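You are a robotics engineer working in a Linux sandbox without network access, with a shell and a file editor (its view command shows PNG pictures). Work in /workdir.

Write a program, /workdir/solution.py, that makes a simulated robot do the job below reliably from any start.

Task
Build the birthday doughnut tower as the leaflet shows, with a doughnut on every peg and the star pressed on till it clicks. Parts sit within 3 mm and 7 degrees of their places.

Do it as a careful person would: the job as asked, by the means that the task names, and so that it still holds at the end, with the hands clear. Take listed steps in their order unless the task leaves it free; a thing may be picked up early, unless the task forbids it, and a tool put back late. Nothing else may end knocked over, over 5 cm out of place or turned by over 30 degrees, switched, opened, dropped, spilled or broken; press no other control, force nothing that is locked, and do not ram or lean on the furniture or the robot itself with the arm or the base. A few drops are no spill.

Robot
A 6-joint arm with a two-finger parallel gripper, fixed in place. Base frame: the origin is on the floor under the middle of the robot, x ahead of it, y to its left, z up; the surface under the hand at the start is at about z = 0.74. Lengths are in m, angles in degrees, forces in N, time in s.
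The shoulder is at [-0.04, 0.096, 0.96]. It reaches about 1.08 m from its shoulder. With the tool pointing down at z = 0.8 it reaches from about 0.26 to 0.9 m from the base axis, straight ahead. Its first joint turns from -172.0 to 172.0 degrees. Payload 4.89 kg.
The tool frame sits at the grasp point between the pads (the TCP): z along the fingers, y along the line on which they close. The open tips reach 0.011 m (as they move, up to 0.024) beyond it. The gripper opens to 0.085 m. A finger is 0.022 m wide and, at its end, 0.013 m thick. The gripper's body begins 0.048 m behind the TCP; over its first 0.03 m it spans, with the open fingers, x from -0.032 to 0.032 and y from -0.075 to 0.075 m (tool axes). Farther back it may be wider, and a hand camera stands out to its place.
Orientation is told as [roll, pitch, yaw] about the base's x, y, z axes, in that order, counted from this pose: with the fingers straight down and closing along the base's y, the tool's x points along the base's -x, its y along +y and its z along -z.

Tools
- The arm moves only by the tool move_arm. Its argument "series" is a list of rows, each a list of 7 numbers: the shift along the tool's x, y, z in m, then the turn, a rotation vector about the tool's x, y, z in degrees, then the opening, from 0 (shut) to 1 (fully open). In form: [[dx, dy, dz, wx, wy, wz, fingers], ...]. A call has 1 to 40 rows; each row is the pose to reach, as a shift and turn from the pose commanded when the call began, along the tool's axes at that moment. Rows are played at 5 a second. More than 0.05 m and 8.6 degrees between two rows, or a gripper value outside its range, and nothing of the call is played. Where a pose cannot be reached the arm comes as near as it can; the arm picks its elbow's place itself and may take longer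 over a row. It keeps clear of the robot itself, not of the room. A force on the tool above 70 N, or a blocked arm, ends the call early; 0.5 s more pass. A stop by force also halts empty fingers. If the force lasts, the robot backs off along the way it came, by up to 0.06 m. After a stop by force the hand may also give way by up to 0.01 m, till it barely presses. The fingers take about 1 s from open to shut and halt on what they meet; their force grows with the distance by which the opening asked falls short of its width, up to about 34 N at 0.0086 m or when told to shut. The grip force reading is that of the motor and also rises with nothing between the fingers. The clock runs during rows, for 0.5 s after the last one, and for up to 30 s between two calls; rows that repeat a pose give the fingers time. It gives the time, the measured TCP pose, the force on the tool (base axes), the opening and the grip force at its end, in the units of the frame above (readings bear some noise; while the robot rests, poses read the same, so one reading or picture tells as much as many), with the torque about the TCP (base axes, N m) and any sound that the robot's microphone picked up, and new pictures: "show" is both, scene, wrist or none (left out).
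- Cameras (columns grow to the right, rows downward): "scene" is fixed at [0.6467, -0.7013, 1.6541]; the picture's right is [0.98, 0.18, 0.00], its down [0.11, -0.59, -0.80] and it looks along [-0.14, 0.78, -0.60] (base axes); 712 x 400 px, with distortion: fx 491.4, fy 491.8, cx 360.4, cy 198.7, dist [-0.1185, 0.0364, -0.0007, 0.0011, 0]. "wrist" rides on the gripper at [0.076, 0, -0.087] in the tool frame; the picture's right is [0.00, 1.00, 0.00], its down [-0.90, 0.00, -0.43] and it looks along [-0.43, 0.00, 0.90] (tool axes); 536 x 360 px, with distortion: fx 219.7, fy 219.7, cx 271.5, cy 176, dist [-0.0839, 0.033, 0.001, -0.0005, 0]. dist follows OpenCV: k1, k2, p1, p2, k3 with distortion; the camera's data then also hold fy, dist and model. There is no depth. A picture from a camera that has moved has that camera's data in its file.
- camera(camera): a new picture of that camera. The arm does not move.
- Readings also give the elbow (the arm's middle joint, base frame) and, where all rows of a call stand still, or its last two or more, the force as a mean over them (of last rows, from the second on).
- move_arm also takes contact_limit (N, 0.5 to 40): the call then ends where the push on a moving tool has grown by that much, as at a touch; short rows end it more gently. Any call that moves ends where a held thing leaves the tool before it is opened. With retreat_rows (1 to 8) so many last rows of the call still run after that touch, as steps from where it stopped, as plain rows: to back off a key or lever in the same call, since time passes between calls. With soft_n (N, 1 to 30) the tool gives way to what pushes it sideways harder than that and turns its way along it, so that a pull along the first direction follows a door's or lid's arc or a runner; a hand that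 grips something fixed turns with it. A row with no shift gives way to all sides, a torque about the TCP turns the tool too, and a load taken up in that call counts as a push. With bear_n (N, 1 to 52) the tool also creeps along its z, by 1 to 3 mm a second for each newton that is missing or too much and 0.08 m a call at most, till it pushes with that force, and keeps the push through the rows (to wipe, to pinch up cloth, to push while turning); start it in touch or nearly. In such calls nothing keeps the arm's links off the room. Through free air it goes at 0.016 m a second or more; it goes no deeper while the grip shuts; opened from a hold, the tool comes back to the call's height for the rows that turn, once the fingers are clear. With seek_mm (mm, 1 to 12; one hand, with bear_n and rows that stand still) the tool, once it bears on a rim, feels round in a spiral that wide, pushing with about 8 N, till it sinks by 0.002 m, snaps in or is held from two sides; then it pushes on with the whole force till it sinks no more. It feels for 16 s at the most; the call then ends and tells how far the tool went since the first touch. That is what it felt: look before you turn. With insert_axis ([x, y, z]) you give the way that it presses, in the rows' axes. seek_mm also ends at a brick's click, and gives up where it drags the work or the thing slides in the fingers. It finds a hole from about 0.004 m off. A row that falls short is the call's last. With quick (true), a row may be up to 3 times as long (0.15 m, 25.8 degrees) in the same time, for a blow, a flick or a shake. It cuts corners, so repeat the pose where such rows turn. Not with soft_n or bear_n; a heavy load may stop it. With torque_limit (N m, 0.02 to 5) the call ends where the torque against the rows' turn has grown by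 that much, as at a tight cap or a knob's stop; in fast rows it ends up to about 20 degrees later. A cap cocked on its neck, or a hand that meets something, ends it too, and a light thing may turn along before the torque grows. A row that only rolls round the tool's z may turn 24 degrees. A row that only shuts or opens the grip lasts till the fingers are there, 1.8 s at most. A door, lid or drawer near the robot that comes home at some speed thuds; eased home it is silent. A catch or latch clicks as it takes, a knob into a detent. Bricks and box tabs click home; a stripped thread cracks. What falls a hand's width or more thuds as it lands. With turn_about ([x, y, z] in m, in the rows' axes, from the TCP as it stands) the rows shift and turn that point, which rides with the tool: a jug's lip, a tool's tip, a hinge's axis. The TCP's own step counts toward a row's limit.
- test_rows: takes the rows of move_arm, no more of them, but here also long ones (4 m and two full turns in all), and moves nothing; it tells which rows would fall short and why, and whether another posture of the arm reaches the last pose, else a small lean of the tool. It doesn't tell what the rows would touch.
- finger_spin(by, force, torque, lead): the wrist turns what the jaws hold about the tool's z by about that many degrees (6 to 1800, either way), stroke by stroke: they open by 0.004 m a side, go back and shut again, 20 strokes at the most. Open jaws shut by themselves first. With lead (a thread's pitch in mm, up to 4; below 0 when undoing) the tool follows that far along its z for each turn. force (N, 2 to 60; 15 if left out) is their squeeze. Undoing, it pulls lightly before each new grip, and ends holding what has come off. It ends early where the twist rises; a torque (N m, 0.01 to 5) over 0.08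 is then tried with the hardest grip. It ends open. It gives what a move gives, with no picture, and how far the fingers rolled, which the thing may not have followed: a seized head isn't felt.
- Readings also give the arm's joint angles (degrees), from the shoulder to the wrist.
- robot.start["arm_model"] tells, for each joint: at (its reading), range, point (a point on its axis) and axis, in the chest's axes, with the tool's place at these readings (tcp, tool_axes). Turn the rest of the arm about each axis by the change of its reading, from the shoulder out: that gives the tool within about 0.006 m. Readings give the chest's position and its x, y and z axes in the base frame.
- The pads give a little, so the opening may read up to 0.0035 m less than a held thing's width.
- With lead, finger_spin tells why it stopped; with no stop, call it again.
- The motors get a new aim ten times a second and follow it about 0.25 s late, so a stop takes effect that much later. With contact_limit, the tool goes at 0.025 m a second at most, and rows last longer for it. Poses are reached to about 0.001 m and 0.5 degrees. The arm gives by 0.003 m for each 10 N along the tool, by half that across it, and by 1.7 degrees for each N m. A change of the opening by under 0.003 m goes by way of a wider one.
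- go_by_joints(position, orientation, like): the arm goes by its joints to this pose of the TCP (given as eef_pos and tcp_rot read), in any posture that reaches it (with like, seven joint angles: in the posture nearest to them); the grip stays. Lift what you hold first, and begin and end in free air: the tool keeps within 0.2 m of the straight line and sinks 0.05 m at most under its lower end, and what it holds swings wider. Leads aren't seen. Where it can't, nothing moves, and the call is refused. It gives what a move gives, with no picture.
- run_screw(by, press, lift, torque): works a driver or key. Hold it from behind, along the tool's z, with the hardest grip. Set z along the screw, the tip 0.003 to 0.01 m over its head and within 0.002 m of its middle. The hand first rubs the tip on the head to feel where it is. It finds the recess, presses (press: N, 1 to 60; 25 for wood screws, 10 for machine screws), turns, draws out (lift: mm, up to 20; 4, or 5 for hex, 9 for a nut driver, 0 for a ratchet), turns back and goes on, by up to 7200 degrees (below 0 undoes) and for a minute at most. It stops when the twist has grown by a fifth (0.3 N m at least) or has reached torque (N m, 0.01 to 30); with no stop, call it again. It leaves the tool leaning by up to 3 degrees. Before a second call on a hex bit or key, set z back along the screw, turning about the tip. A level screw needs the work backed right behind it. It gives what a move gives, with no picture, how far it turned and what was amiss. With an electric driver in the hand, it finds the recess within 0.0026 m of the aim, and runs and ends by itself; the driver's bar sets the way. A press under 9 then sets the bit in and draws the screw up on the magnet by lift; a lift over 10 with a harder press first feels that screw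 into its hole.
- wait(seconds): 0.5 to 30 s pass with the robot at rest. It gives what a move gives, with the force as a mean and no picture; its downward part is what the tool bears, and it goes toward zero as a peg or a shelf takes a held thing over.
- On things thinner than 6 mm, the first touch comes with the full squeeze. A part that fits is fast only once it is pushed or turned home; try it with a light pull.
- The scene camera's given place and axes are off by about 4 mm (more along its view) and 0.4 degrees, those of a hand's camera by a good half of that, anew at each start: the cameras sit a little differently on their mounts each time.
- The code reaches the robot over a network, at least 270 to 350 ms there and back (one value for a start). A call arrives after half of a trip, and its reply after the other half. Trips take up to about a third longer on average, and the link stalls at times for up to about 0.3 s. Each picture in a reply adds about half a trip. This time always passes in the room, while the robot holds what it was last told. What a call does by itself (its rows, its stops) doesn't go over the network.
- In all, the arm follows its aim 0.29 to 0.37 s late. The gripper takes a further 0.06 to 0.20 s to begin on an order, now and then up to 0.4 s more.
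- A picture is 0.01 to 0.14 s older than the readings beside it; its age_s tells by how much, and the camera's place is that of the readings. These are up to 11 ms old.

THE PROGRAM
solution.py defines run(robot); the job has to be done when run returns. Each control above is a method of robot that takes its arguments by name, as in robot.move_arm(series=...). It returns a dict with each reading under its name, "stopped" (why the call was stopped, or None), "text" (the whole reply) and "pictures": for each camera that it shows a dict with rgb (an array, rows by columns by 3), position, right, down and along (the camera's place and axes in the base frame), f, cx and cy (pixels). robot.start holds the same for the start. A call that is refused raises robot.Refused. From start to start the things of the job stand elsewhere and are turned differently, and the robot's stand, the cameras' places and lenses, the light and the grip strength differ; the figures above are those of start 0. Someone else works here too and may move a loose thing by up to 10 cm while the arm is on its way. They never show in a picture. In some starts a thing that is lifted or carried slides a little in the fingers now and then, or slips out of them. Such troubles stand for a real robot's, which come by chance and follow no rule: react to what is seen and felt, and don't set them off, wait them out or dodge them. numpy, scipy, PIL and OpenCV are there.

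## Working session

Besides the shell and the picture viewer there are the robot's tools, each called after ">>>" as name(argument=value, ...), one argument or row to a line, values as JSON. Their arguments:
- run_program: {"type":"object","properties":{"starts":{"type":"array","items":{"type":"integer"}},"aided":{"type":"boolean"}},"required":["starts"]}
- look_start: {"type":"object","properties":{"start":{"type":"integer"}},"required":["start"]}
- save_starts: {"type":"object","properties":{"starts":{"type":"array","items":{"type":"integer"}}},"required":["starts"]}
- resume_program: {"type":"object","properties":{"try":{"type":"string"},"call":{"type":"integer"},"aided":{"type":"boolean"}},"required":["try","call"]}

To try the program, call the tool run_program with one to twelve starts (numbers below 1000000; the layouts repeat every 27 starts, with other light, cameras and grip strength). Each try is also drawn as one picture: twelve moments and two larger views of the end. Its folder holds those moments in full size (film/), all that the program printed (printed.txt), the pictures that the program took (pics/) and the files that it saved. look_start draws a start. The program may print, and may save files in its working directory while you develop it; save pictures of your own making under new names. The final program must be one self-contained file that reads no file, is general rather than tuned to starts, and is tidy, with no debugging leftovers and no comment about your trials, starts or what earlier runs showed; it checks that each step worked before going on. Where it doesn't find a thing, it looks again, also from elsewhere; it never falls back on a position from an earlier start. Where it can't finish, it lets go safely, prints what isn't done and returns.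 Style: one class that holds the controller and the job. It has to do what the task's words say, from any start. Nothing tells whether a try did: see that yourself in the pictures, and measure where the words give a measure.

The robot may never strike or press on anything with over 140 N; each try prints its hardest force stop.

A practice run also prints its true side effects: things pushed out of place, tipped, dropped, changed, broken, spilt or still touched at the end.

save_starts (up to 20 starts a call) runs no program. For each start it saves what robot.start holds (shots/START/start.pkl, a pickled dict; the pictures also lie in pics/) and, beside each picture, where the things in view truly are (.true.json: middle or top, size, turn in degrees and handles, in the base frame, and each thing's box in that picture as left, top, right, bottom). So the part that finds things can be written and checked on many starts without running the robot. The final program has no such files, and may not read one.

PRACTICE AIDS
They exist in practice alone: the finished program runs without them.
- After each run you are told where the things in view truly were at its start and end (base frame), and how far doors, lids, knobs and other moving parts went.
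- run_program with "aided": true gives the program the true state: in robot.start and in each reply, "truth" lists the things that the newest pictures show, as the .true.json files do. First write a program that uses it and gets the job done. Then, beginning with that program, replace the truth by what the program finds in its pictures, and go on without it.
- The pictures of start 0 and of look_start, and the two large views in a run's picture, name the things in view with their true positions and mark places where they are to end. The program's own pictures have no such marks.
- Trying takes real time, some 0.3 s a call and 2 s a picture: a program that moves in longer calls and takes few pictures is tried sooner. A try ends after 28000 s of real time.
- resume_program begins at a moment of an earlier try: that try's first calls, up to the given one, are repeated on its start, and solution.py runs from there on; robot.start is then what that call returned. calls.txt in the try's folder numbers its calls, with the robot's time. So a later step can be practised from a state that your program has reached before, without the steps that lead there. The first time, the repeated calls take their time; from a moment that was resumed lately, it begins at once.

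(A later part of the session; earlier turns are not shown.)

View /workdir/v/scene0.png

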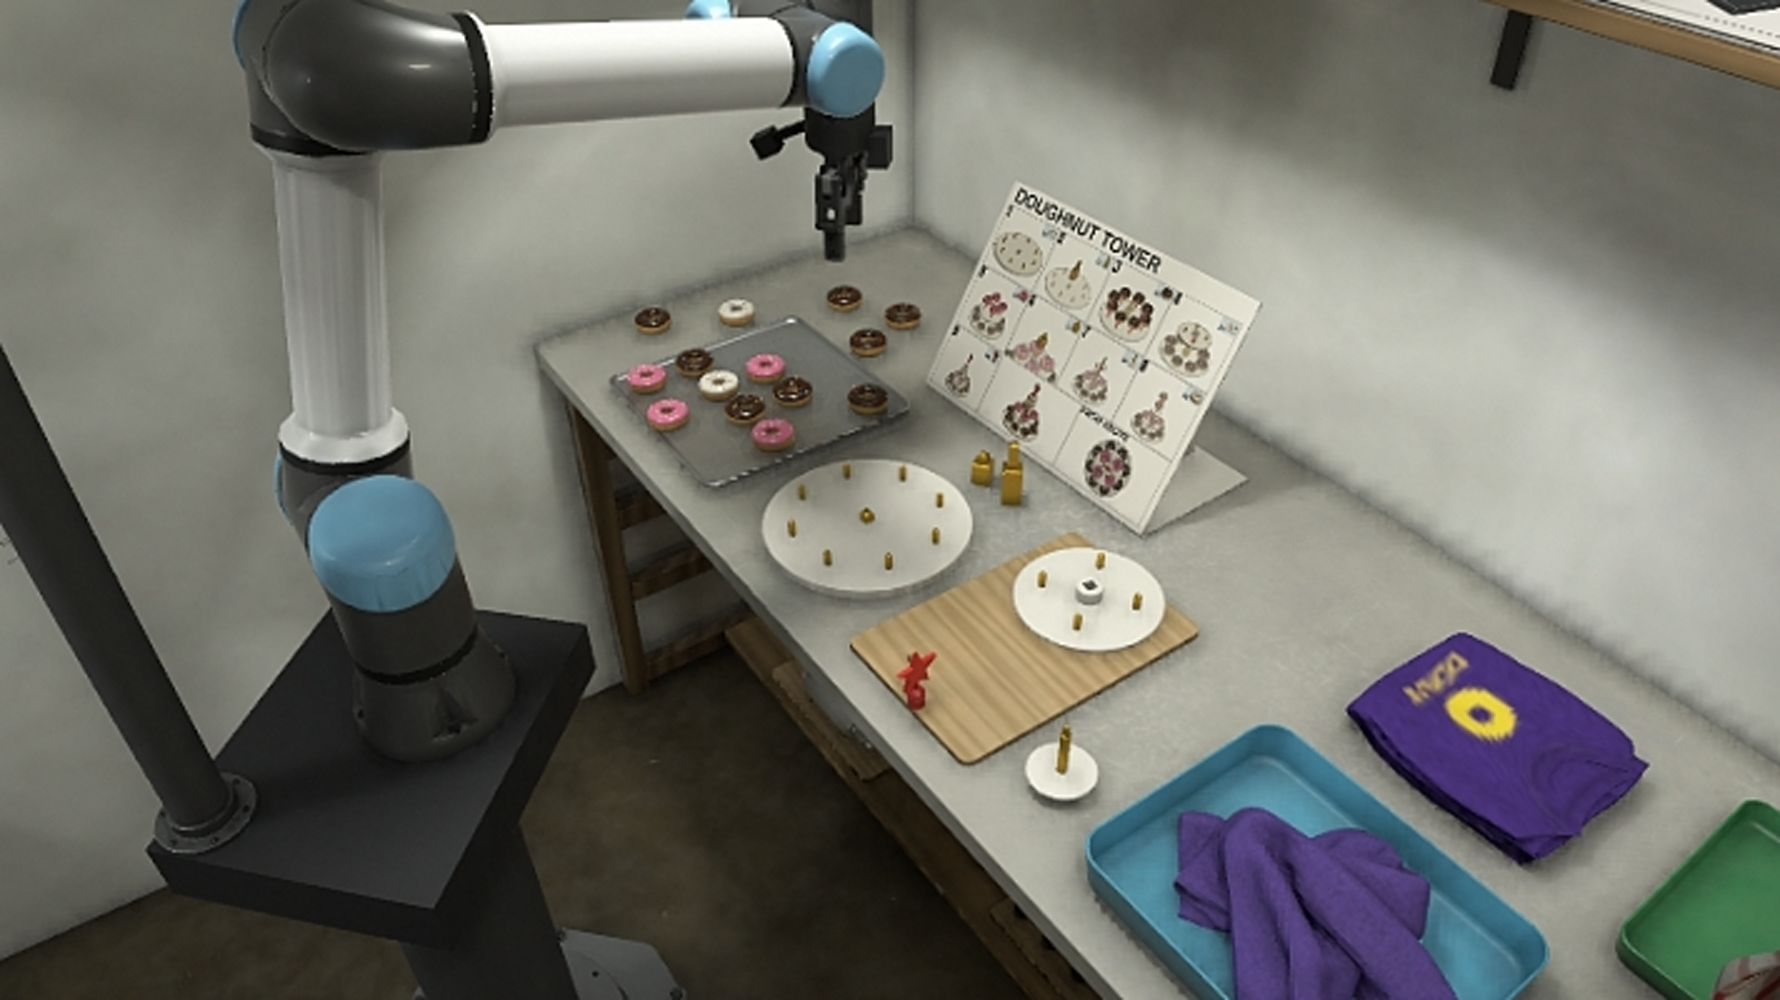

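View /workdir/v/wrist0.png

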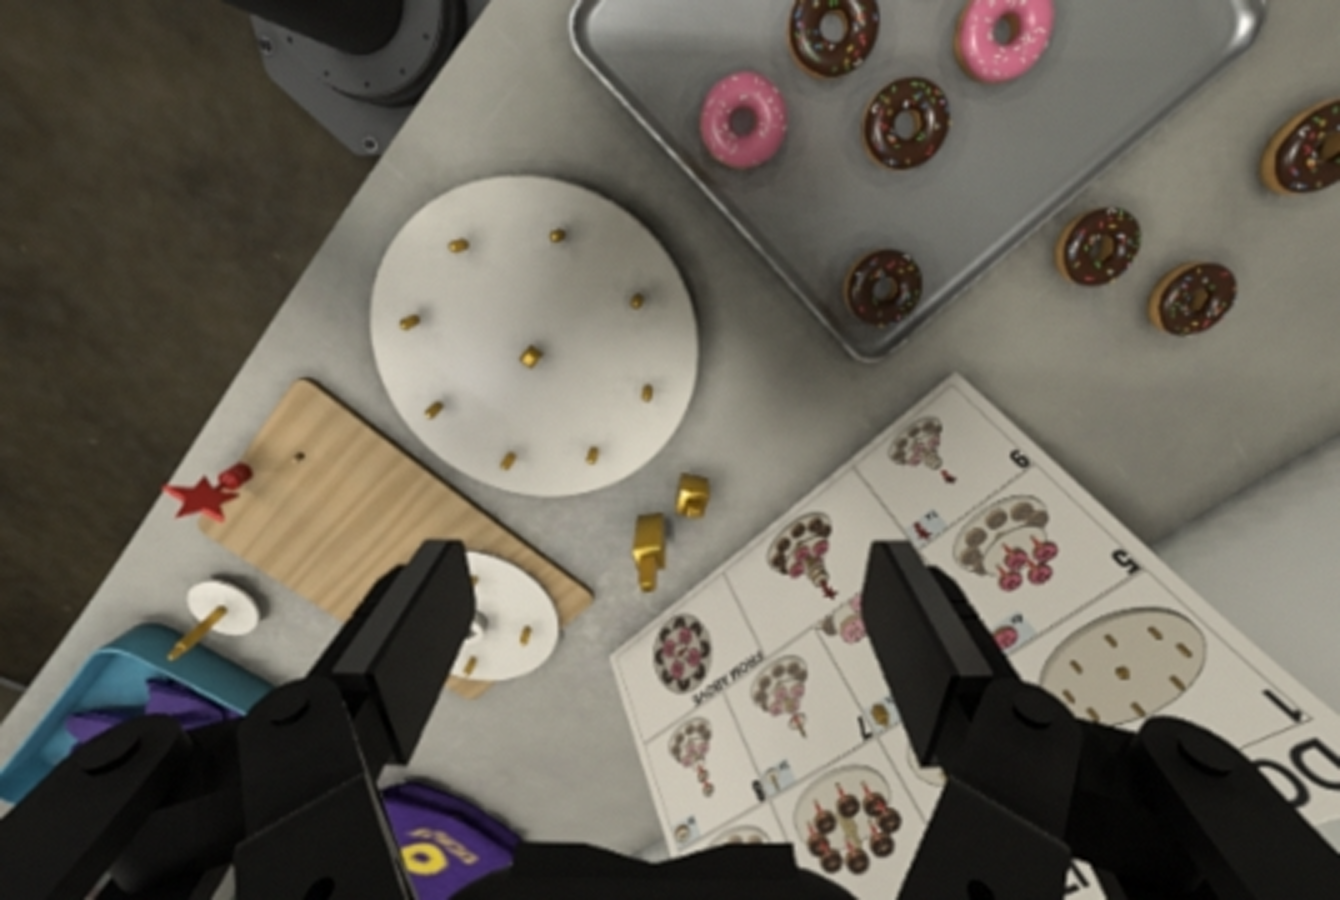

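View /workdir/v/scene_m0.png

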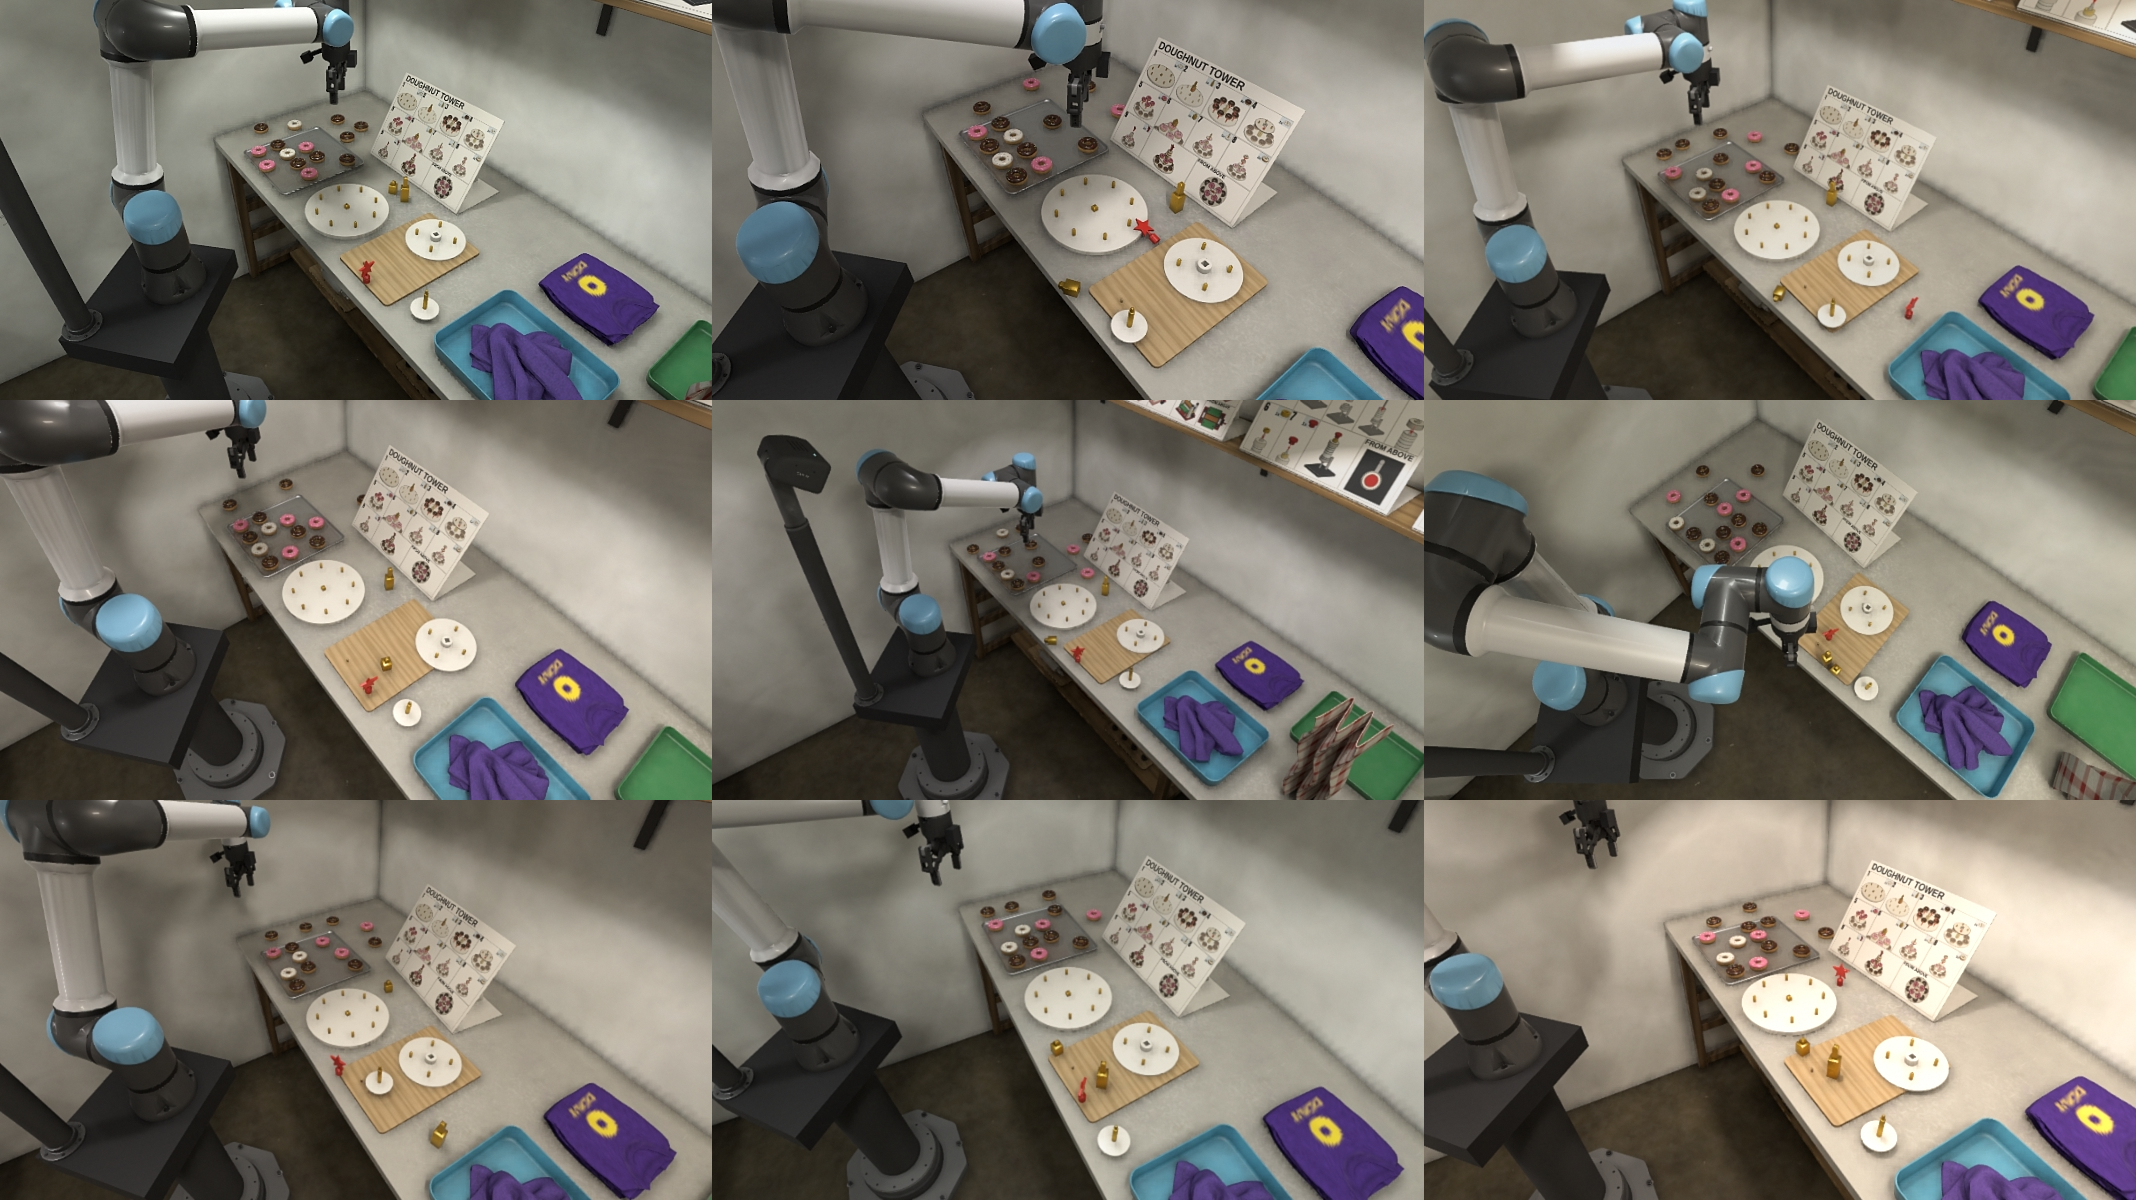

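View /workdir/v/scene_m1.png

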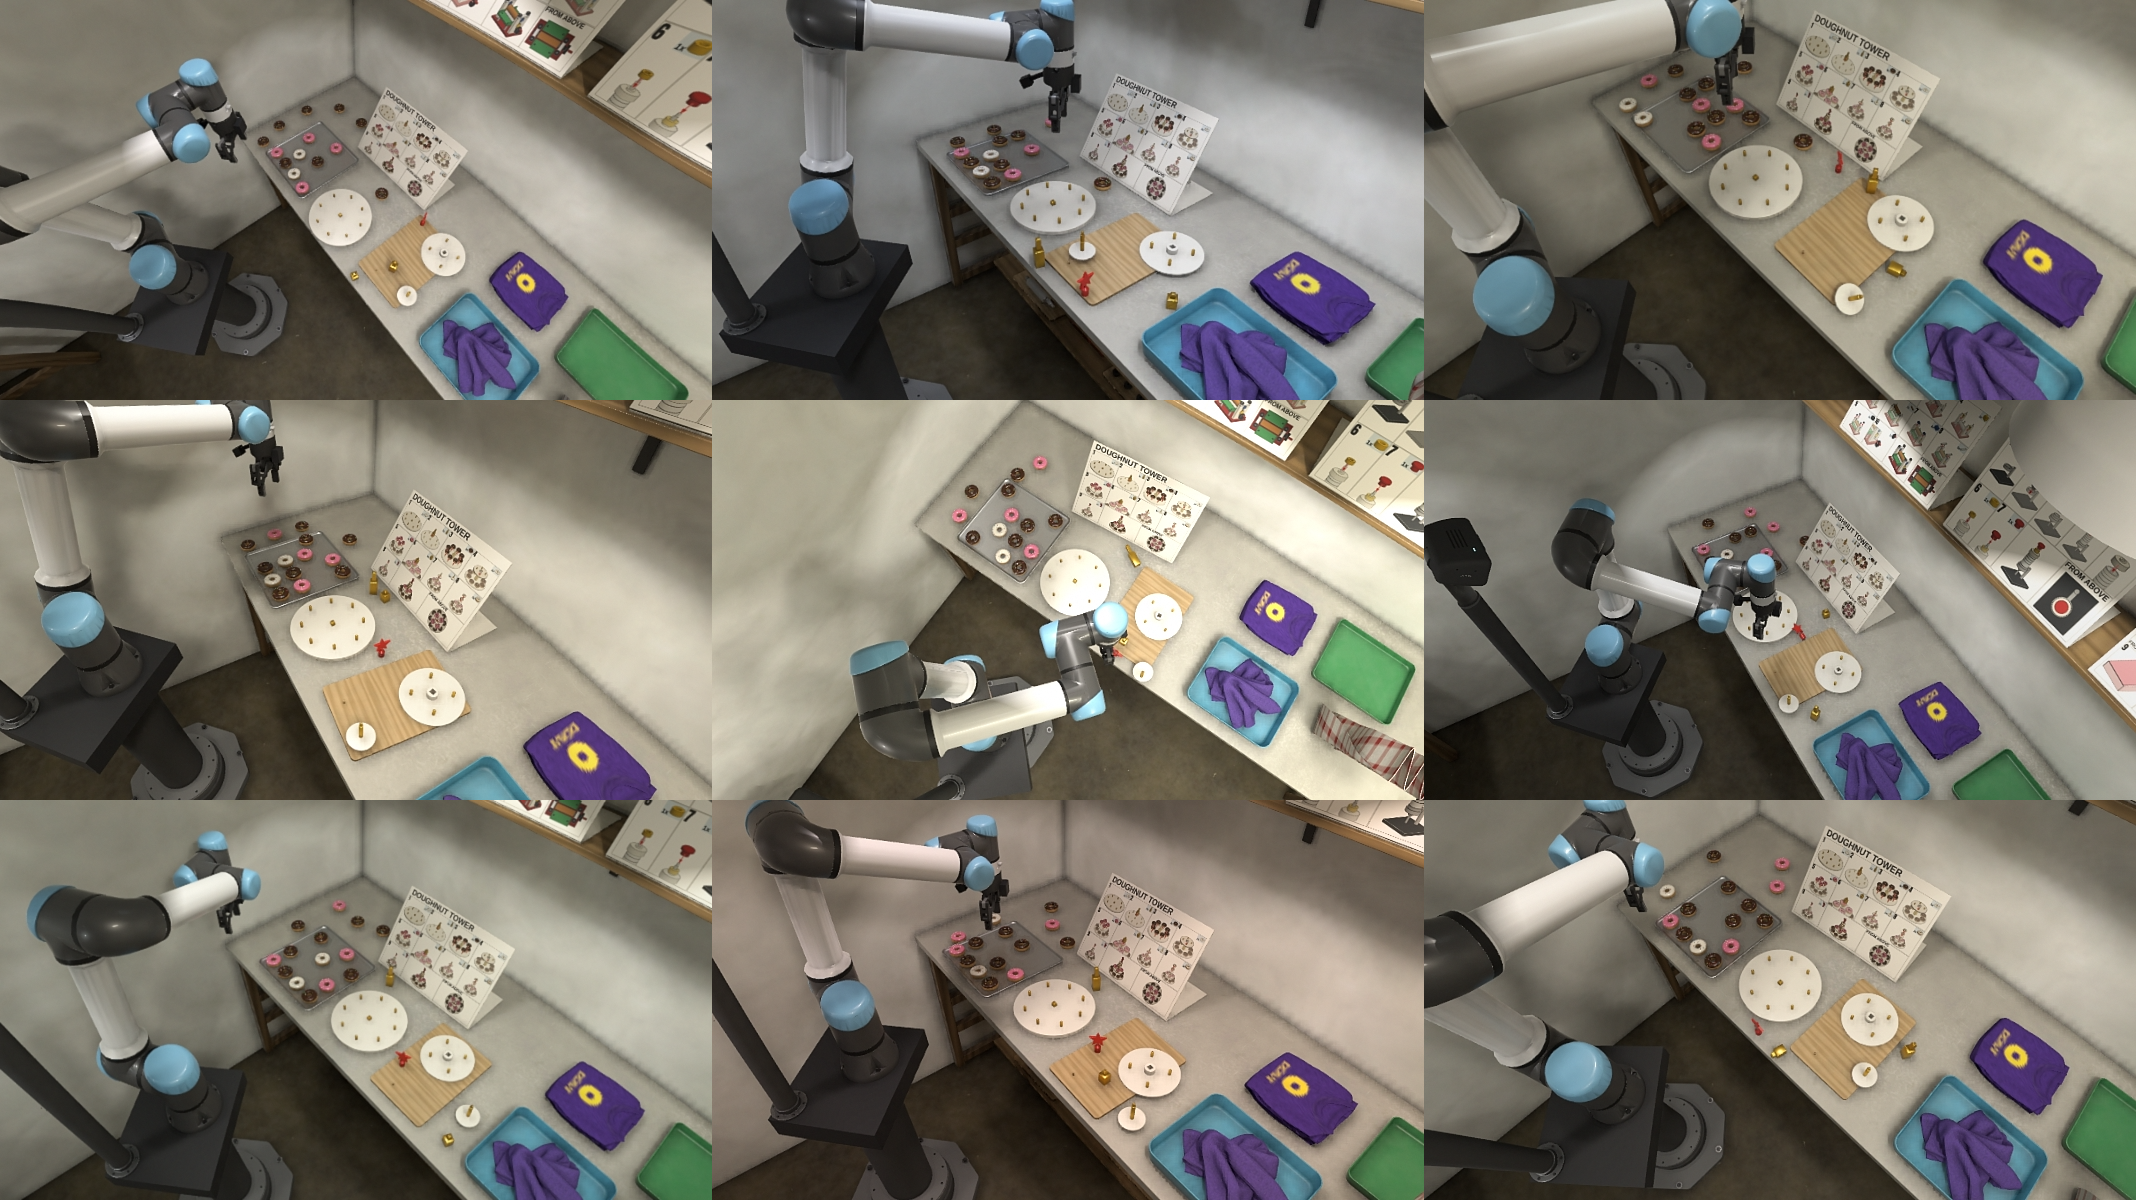

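View /workdir/v/scene_m2.png

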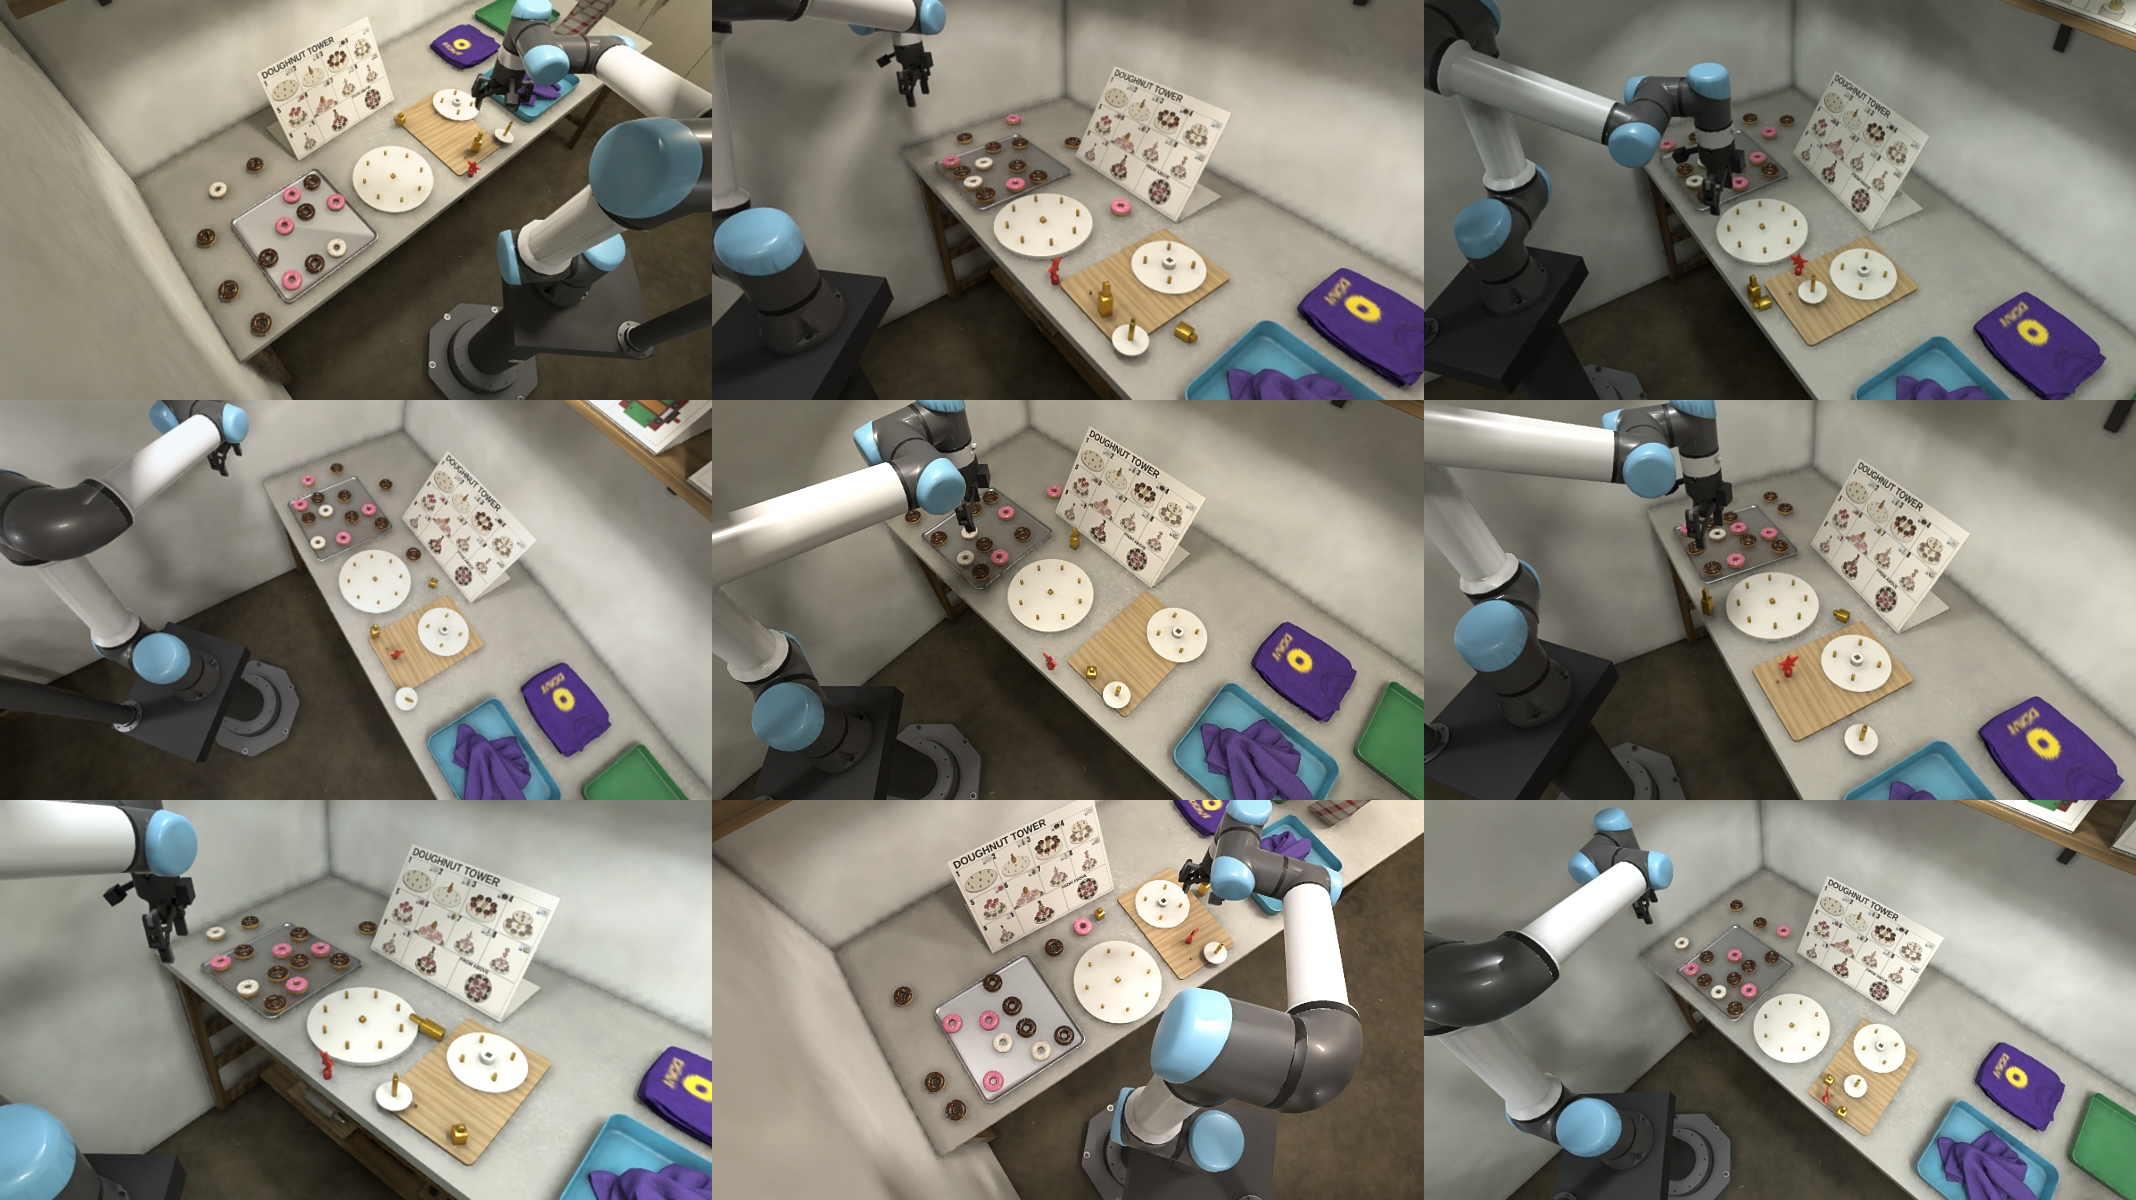

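View /workdir/v/wrist_m0.png

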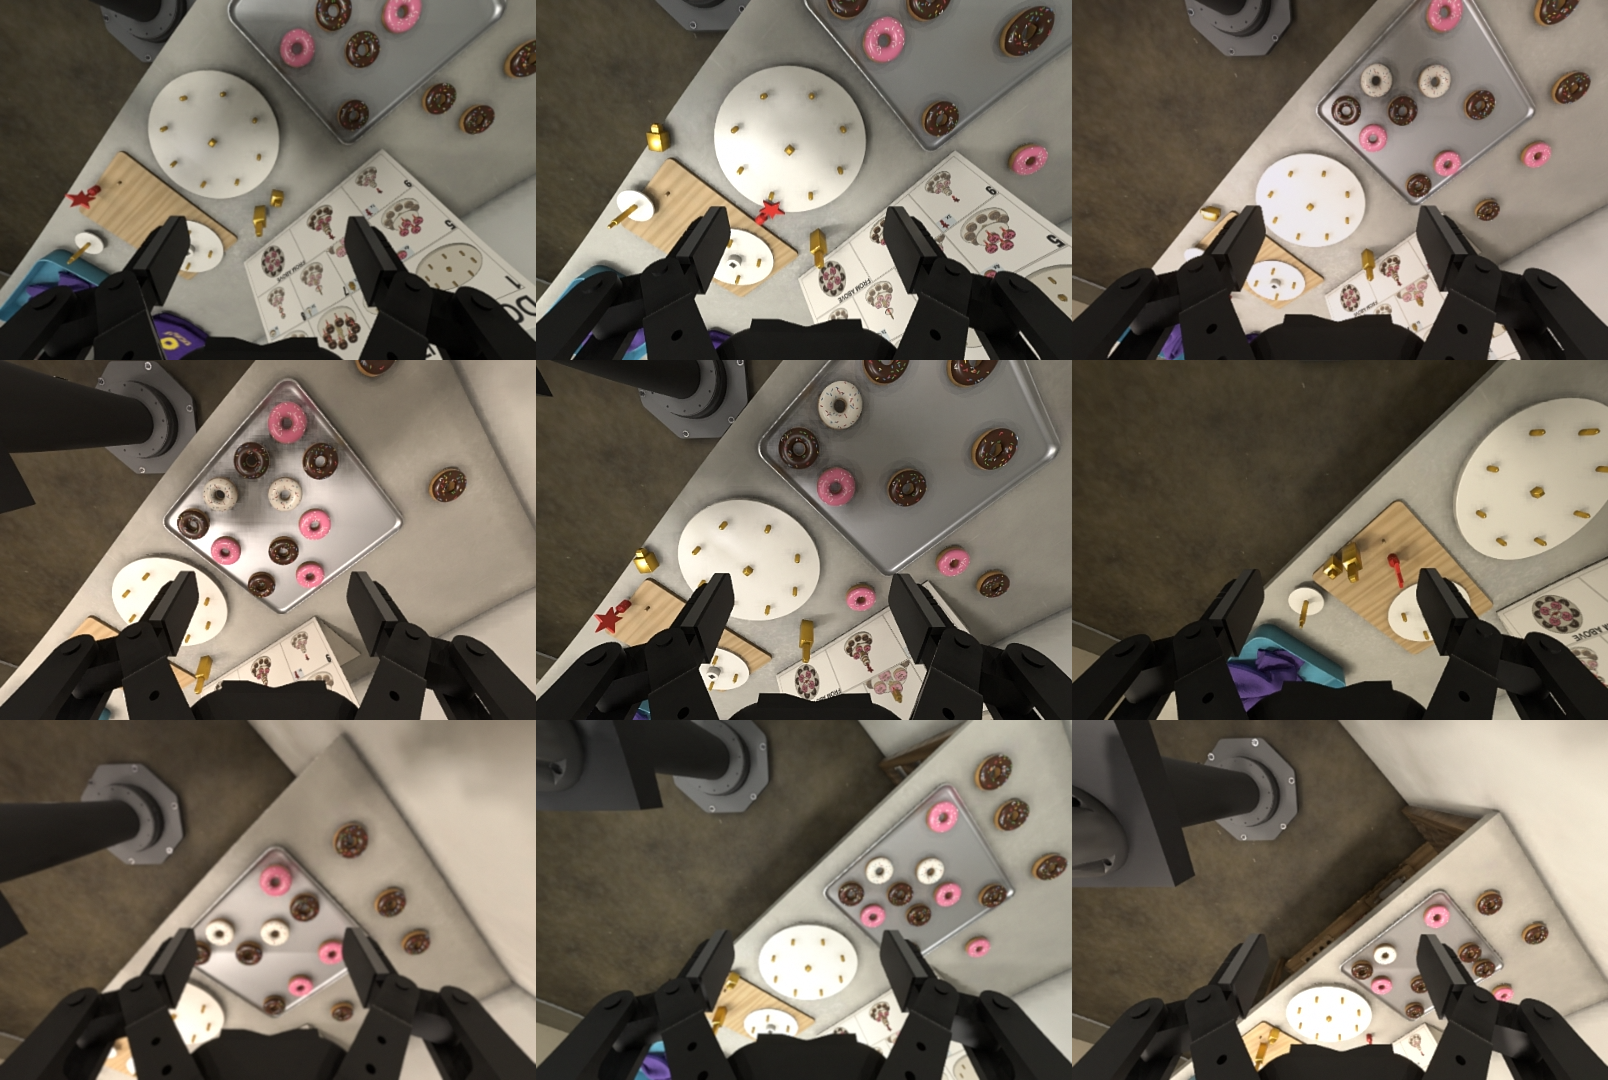

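```bash
cd /workdir; python3 -c "
import json,pickle,collections
for i in range(27):
    d=pickle.load(open(f'shots/{i}/start.pkl','rb'))
    T={}
    for c in ['scene','wrist']:
        for t in json.load(open(f'shots/{i}/pics/000_{c}.true.json'))['things']:
            T[(t['name'],tuple(t['centre']))]=t
    cnt=collections.Counter(k[0] for k in T)
    print(i,d['eef_pos'],d['tcp_rot'],'chest',d['chest position'],{k[:5]:v for k,v in cnt.items() if 'dough' in k})
    print('    ',' | '.join('%s %s y%d t%d'%(t['name'][:5],','.join('%.3f'%v for v in t['centre']),t['yaw'],t['tilt']) for k,t in T.items() if 'dough' not in k[0]))
"
```

```text
0 [0.3609, 0.507, 1.0698] [0.0, 0.0, 0.0] chest [0.0, -0.0, 0.96] {'choco': 8, 'pink ': 3}
     round 0.402,0.399,0.758 y50 t0 | long  0.563,0.484,0.783 y-82 t0 | middl 0.667,0.309,0.762 y-145 t0 | short 0.524,0.519,0.761 y168 t0 | top p 0.656,0.058,0.779 y-118 t0
1 [0.4677, 0.4099, 1.011] [0.0, 0.0, 0.0] chest [-0.0001, 0.0001, 0.9599] {'choco': 8, 'pink ': 3}
     round 0.509,0.382,0.758 y-45 t0 | long  0.699,0.432,0.783 y-140 t0 | middl 0.757,0.255,0.762 y-45 t0 | short 0.488,0.164,0.752 y168 t90 | top p 0.615,0.091,0.788 y137 t0
2 [0.3797, 0.4558, 1.0857] [0.0, 0.0, 0.0] chest [-0.0002, 0.0, 0.9601] {'choco': 8, 'pink ': 3}
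     round 0.580,0.382,0.758 y-45 t0 | long  0.738,0.518,0.783 y56 t0 | middl 0.838,0.265,0.762 y-48 t0 | short 0.604,0.137,0.752 y162 t90 | top p 0.738,0.073,0.788 y-160 t0
3 [0.1275, 0.5624, 1.0168] [0.0, 0.0, 0.0] chest [-0.0002, 0.0002, 0.96] {'choco': 8, 'pink ': 3}
     round 0.387,0.344,0.758 y39 t0 | long  0.578,0.395,0.783 y19 t0 | middl 0.753,0.209,0.762 y-164 t0 | short 0.599,0.118,0.770 y113 t0 | top p 0.662,-0.001,0.779 y-88 t0
4 [0.2847, 0.4764, 0.9895] [0.0, 0.0, 0.0] chest [-0.0, -0.0002, 0.9599] {'choco': 8, 'pink ': 3}
     round 0.425,0.371,0.758 y-50 t0 | long  0.573,0.471,0.783 y-14 t0 | middl 0.717,0.252,0.762 y28 t0 | short 0.410,0.185,0.752 y-169 t90 | top p 0.692,0.045,0.779 y73 t0
5 [0.5757, 0.0813, 0.9933] [0.0, 0.0, 0.0] chest [-0.0001, -0.0001, 0.96] {'choco': 8, 'pink ': 3}
     round 0.580,0.382,0.758 y-45 t0 | long  0.684,0.097,0.792 y-155 t0 | middl 0.828,0.255,0.762 y-45 t0 | short 0.709,0.066,0.770 y-47 t0 | top p 0.793,0.012,0.779 y-57 t0
6 [-0.0227, 0.6448, 1.0122] [0.0, 0.0, 0.0] chest [0.0001, -0.0, 0.9601] {'choco': 8, 'pink ': 3}
     round 0.393,0.405,0.758 y-42 t0 | long  0.692,0.071,0.783 y-118 t0 | middl 0.651,0.291,0.762 y-45 t0 | short 0.487,0.562,0.761 y120 t0 | top p 0.535,0.183,0.788 y41 t0
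7 [0.2202, 0.4061, 1.0825] [0.0, 0.0, 0.0] chest [-0.0, 0.0, 0.9598] {'choco': 8, 'pink ': 3}
     round 0.538,0.407,0.758 y-45 t0 | long  0.710,0.157,0.792 y-175 t0 | middl 0.785,0.294,0.762 y-41 t0 | short 0.578,0.212,0.770 y-126 t0 | top p 0.774,0.030,0.779 y-14 t0
8 [0.0841, 0.4498, 1.0807] [0.0, 0.0, 0.0] chest [-0.0001, -0.0, 0.9599] {'choco': 8, 'pink ': 3}
     round 0.590,0.409,0.758 y-48 t0 | long  0.749,0.189,0.792 y-99 t0 | middl 0.910,0.267,0.762 y-133 t0 | short 0.669,0.238,0.770 y144 t0 | top p 0.861,0.053,0.779 y157 t0
9 [0.2343, 0.3809, 1.0835] [0.0, 0.0, 0.0] chest [-0.0, 0.0, 0.9601] {'choco': 8, 'pink ': 3}
     round 0.544,0.342,0.758 y-134 t0 | long  0.762,0.154,0.792 y158 t0 | middl 0.944,0.229,0.762 y-59 t0 | short 0.628,0.112,0.761 y-152 t0 | top p 0.815,0.062,0.788 y-120 t0
10 [0.5006, 0.3988, 1.0352] [0.0, 0.0, 0.0] chest [0.0001, 0.0001, 0.9602] {'choco': 8, 'pink ': 3}
     round 0.474,0.417,0.758 y-45 t0 | long  0.487,0.178,0.783 y118 t0 | middl 0.815,0.267,0.762 y-51 t0 | short 0.816,0.092,0.761 y-1 t0 | top p 0.589,0.221,0.788 y-17 t0
11 [0.384, 0.4204, 1.0886] [0.0, 0.0, 0.0] chest [0.0, -0.0001, 0.96] {'choco': 8, 'pink ': 3}
     round 0.417,0.454,0.758 y-44 t0 | long  0.719,0.429,0.792 y-8 t0 | middl 0.784,0.328,0.762 y-42 t0 | short 0.759,0.195,0.752 y-17 t90 | top p 0.649,0.111,0.783 y-19 t24
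12 [0.2686, 0.5834, 1.0437] [0.0, 0.0, 0.0] chest [0.0, -0.0001, 0.9601] {'choco': 8, 'pink ': 3}
     round 0.536,0.350,0.758 y-46 t0 | long  0.613,0.531,0.783 y-81 t0 | middl 0.848,0.192,0.762 y57 t0 | short 0.657,0.505,0.761 y-41 t0 | top p 0.707,0.035,0.788 y64 t0
13 [0.4485, 0.1812, 1.0418] [0.0, 0.0, 0.0] chest [0.0001, 0.0, 0.96] {'choco': 8, 'pink ': 3}
     round 0.418,0.447,0.758 y-43 t0 | long  0.639,0.511,0.752 y120 t90 | middl 0.685,0.273,0.762 y57 t0 | short 0.545,0.208,0.770 y137 t0 | top p 0.582,0.087,0.783 y53 t25
14 [0.522, 0.204, 1.0134] [0.0, 0.0, 0.0] chest [-0.0, 0.0, 0.9599] {'choco': 7, 'pink ': 4}
     round 0.454,0.411,0.758 y-46 t0 | long  0.736,0.062,0.783 y-108 t0 | middl 0.775,0.247,0.762 y45 t0 | short 0.678,0.477,0.761 y-144 t0 | top p 0.641,0.076,0.788 y134 t0
15 [0.0625, 0.5444, 0.9984] [0.0, 0.0, 0.0] chest [-0.0001, -0.0, 0.9599] {'choco': 8, 'pink ': 3}
     round 0.509,0.382,0.758 y-45 t0 | long  0.569,0.553,0.783 y167 t0 | middl 0.757,0.255,0.762 y-45 t0 | short 0.751,-0.012,0.761 y-67 t0 | top p 0.808,0.064,0.779 y69 t0
16 [0.3088, 0.421, 0.986] [0.0, 0.0, 0.1] chest [0.0001, -0.0001, 0.9598] {'choco': 8, 'pink ': 3}
     round 0.500,0.315,0.758 y-46 t0 | long  0.617,0.426,0.783 y-73 t0 | middl 0.789,0.095,0.762 y-141 t0 | short 0.673,0.052,0.770 y-133 t0 | top p 0.748,-0.060,0.779 y-174 t0
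17 [0.1194, 0.4747, 1.0006] [0.0, 0.0, 0.0] chest [-0.0, -0.0, 0.9599] {'choco': 8, 'pink ': 3}
     round 0.474,0.346,0.758 y-45 t0 | long  0.823,0.126,0.783 y10 t0 | middl 0.731,0.231,0.762 y-45 t0 | short 0.468,0.131,0.752 y-16 t90 | top p 0.698,0.063,0.788 y35 t0
18 [0.4348, 0.1962, 1.0111] [0.0, 0.0, 0.0] chest [-0.0, 0.0002, 0.9601] {'choco': 8, 'pink ': 3}
     round 0.362,0.446,0.758 y-48 t0 | long  0.502,0.188,0.792 y-92 t0 | middl 0.703,0.243,0.762 y-132 t6 | short 0.596,0.435,0.770 y148 t0 | top p 0.571,0.084,0.782 y12 t14
19 [0.062, 0.6221, 0.9836] [0.0, 0.0, 0.0] chest [0.0, 0.0, 0.9602] {'choco': 8, 'pink ': 3}
     round 0.442,0.402,0.758 y-45 t0 | long  0.613,0.139,0.792 y114 t0 | middl 0.746,0.283,0.762 y-48 t0 | short 0.772,0.103,0.752 y161 t90 | top p 0.664,0.069,0.788 y-52 t0
20 [0.5217, 0.2045, 0.993] [0.0, 0.0, 0.0] chest [-0.0001, 0.0001, 0.9601] {'choco': 7, 'pink ': 4}
     round 0.565,0.364,0.758 y-50 t0 | long  0.601,0.137,0.783 y-132 t0 | middl 0.848,0.261,0.762 y-47 t0 | short 0.623,0.119,0.752 y70 t90 | top p 0.735,0.170,0.788 y-49 t0
21 [-0.021, 0.5941, 1.0559] [0.0, 0.0, 0.0] chest [0.0, -0.0, 0.96] {'choco': 8, 'pink ': 3}
     round 0.474,0.488,0.758 y-45 t0 | long  0.526,0.296,0.792 y31 t0 | middl 0.736,0.370,0.762 y-44 t0 | short 0.670,0.533,0.761 y-102 t0 | top p 0.675,0.122,0.783 y-46 t18
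22 [0.3842, 0.4379, 1.0676] [0.0, 0.0, 0.0] chest [-0.0001, 0.0, 0.96] {'choco': 8, 'pink ': 3}
     round 0.544,0.417,0.758 y-45 t0 | long  0.619,0.598,0.783 y-125 t0 | middl 0.888,0.277,0.762 y-45 t0 | short 0.649,0.170,0.770 y83 t0 | top p 0.708,0.110,0.788 y-97 t0
23 [0.3249, 0.3752, 1.0129] [0.0, 0.0, 0.0] chest [0.0003, -0.0001, 0.9599] {'choco': 8, 'pink ': 3}
     round 0.438,0.453,0.758 y-45 t0 | long  0.282,0.382,0.783 y-95 t0 | middl 0.687,0.326,0.762 y-45 t0 | short 0.622,0.465,0.752 y74 t90 | top p 0.730,0.133,0.779 y-43 t0
24 [0.13, 0.4328, 1.0047] [0.0, 0.0, 0.0] chest [-0.0, 0.0001, 0.96] {'choco': 8, 'pink ': 3}
     round 0.474,0.488,0.758 y-45 t0 | long  0.613,0.466,0.759 y50 t81 | middl 0.726,0.362,0.762 y-44 t0 | short 0.631,0.180,0.770 y-176 t0 | top p 0.525,0.269,0.788 y128 t0
25 [0.6206, 0.081, 1.0018] [0.0, 0.0, 0.0] chest [-0.0001, -0.0001, 0.9598] {'choco': 8, 'pink ': 3}
     round 0.450,0.241,0.758 y-41 t0 | long  0.794,0.032,0.783 y51 t0 | middl 0.722,0.149,0.762 y-45 t0 | short 0.646,0.329,0.761 y46 t0 | top p 0.587,-0.021,0.788 y53 t0
26 [0.1217, 0.6059, 1.0348] [0.0, 0.0, 0.0] chest [-0.0002, 0.0001, 0.9601] {'choco': 8, 'pink ': 3}
     round 0.526,0.336,0.758 y-46 t0 | long  0.643,0.048,0.792 y-34 t0 | middl 0.797,0.244,0.762 y-42 t0 | short 0.623,0.148,0.770 y-39 t0 | top p 0.698,0.125,0.788 y-23 t0
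```

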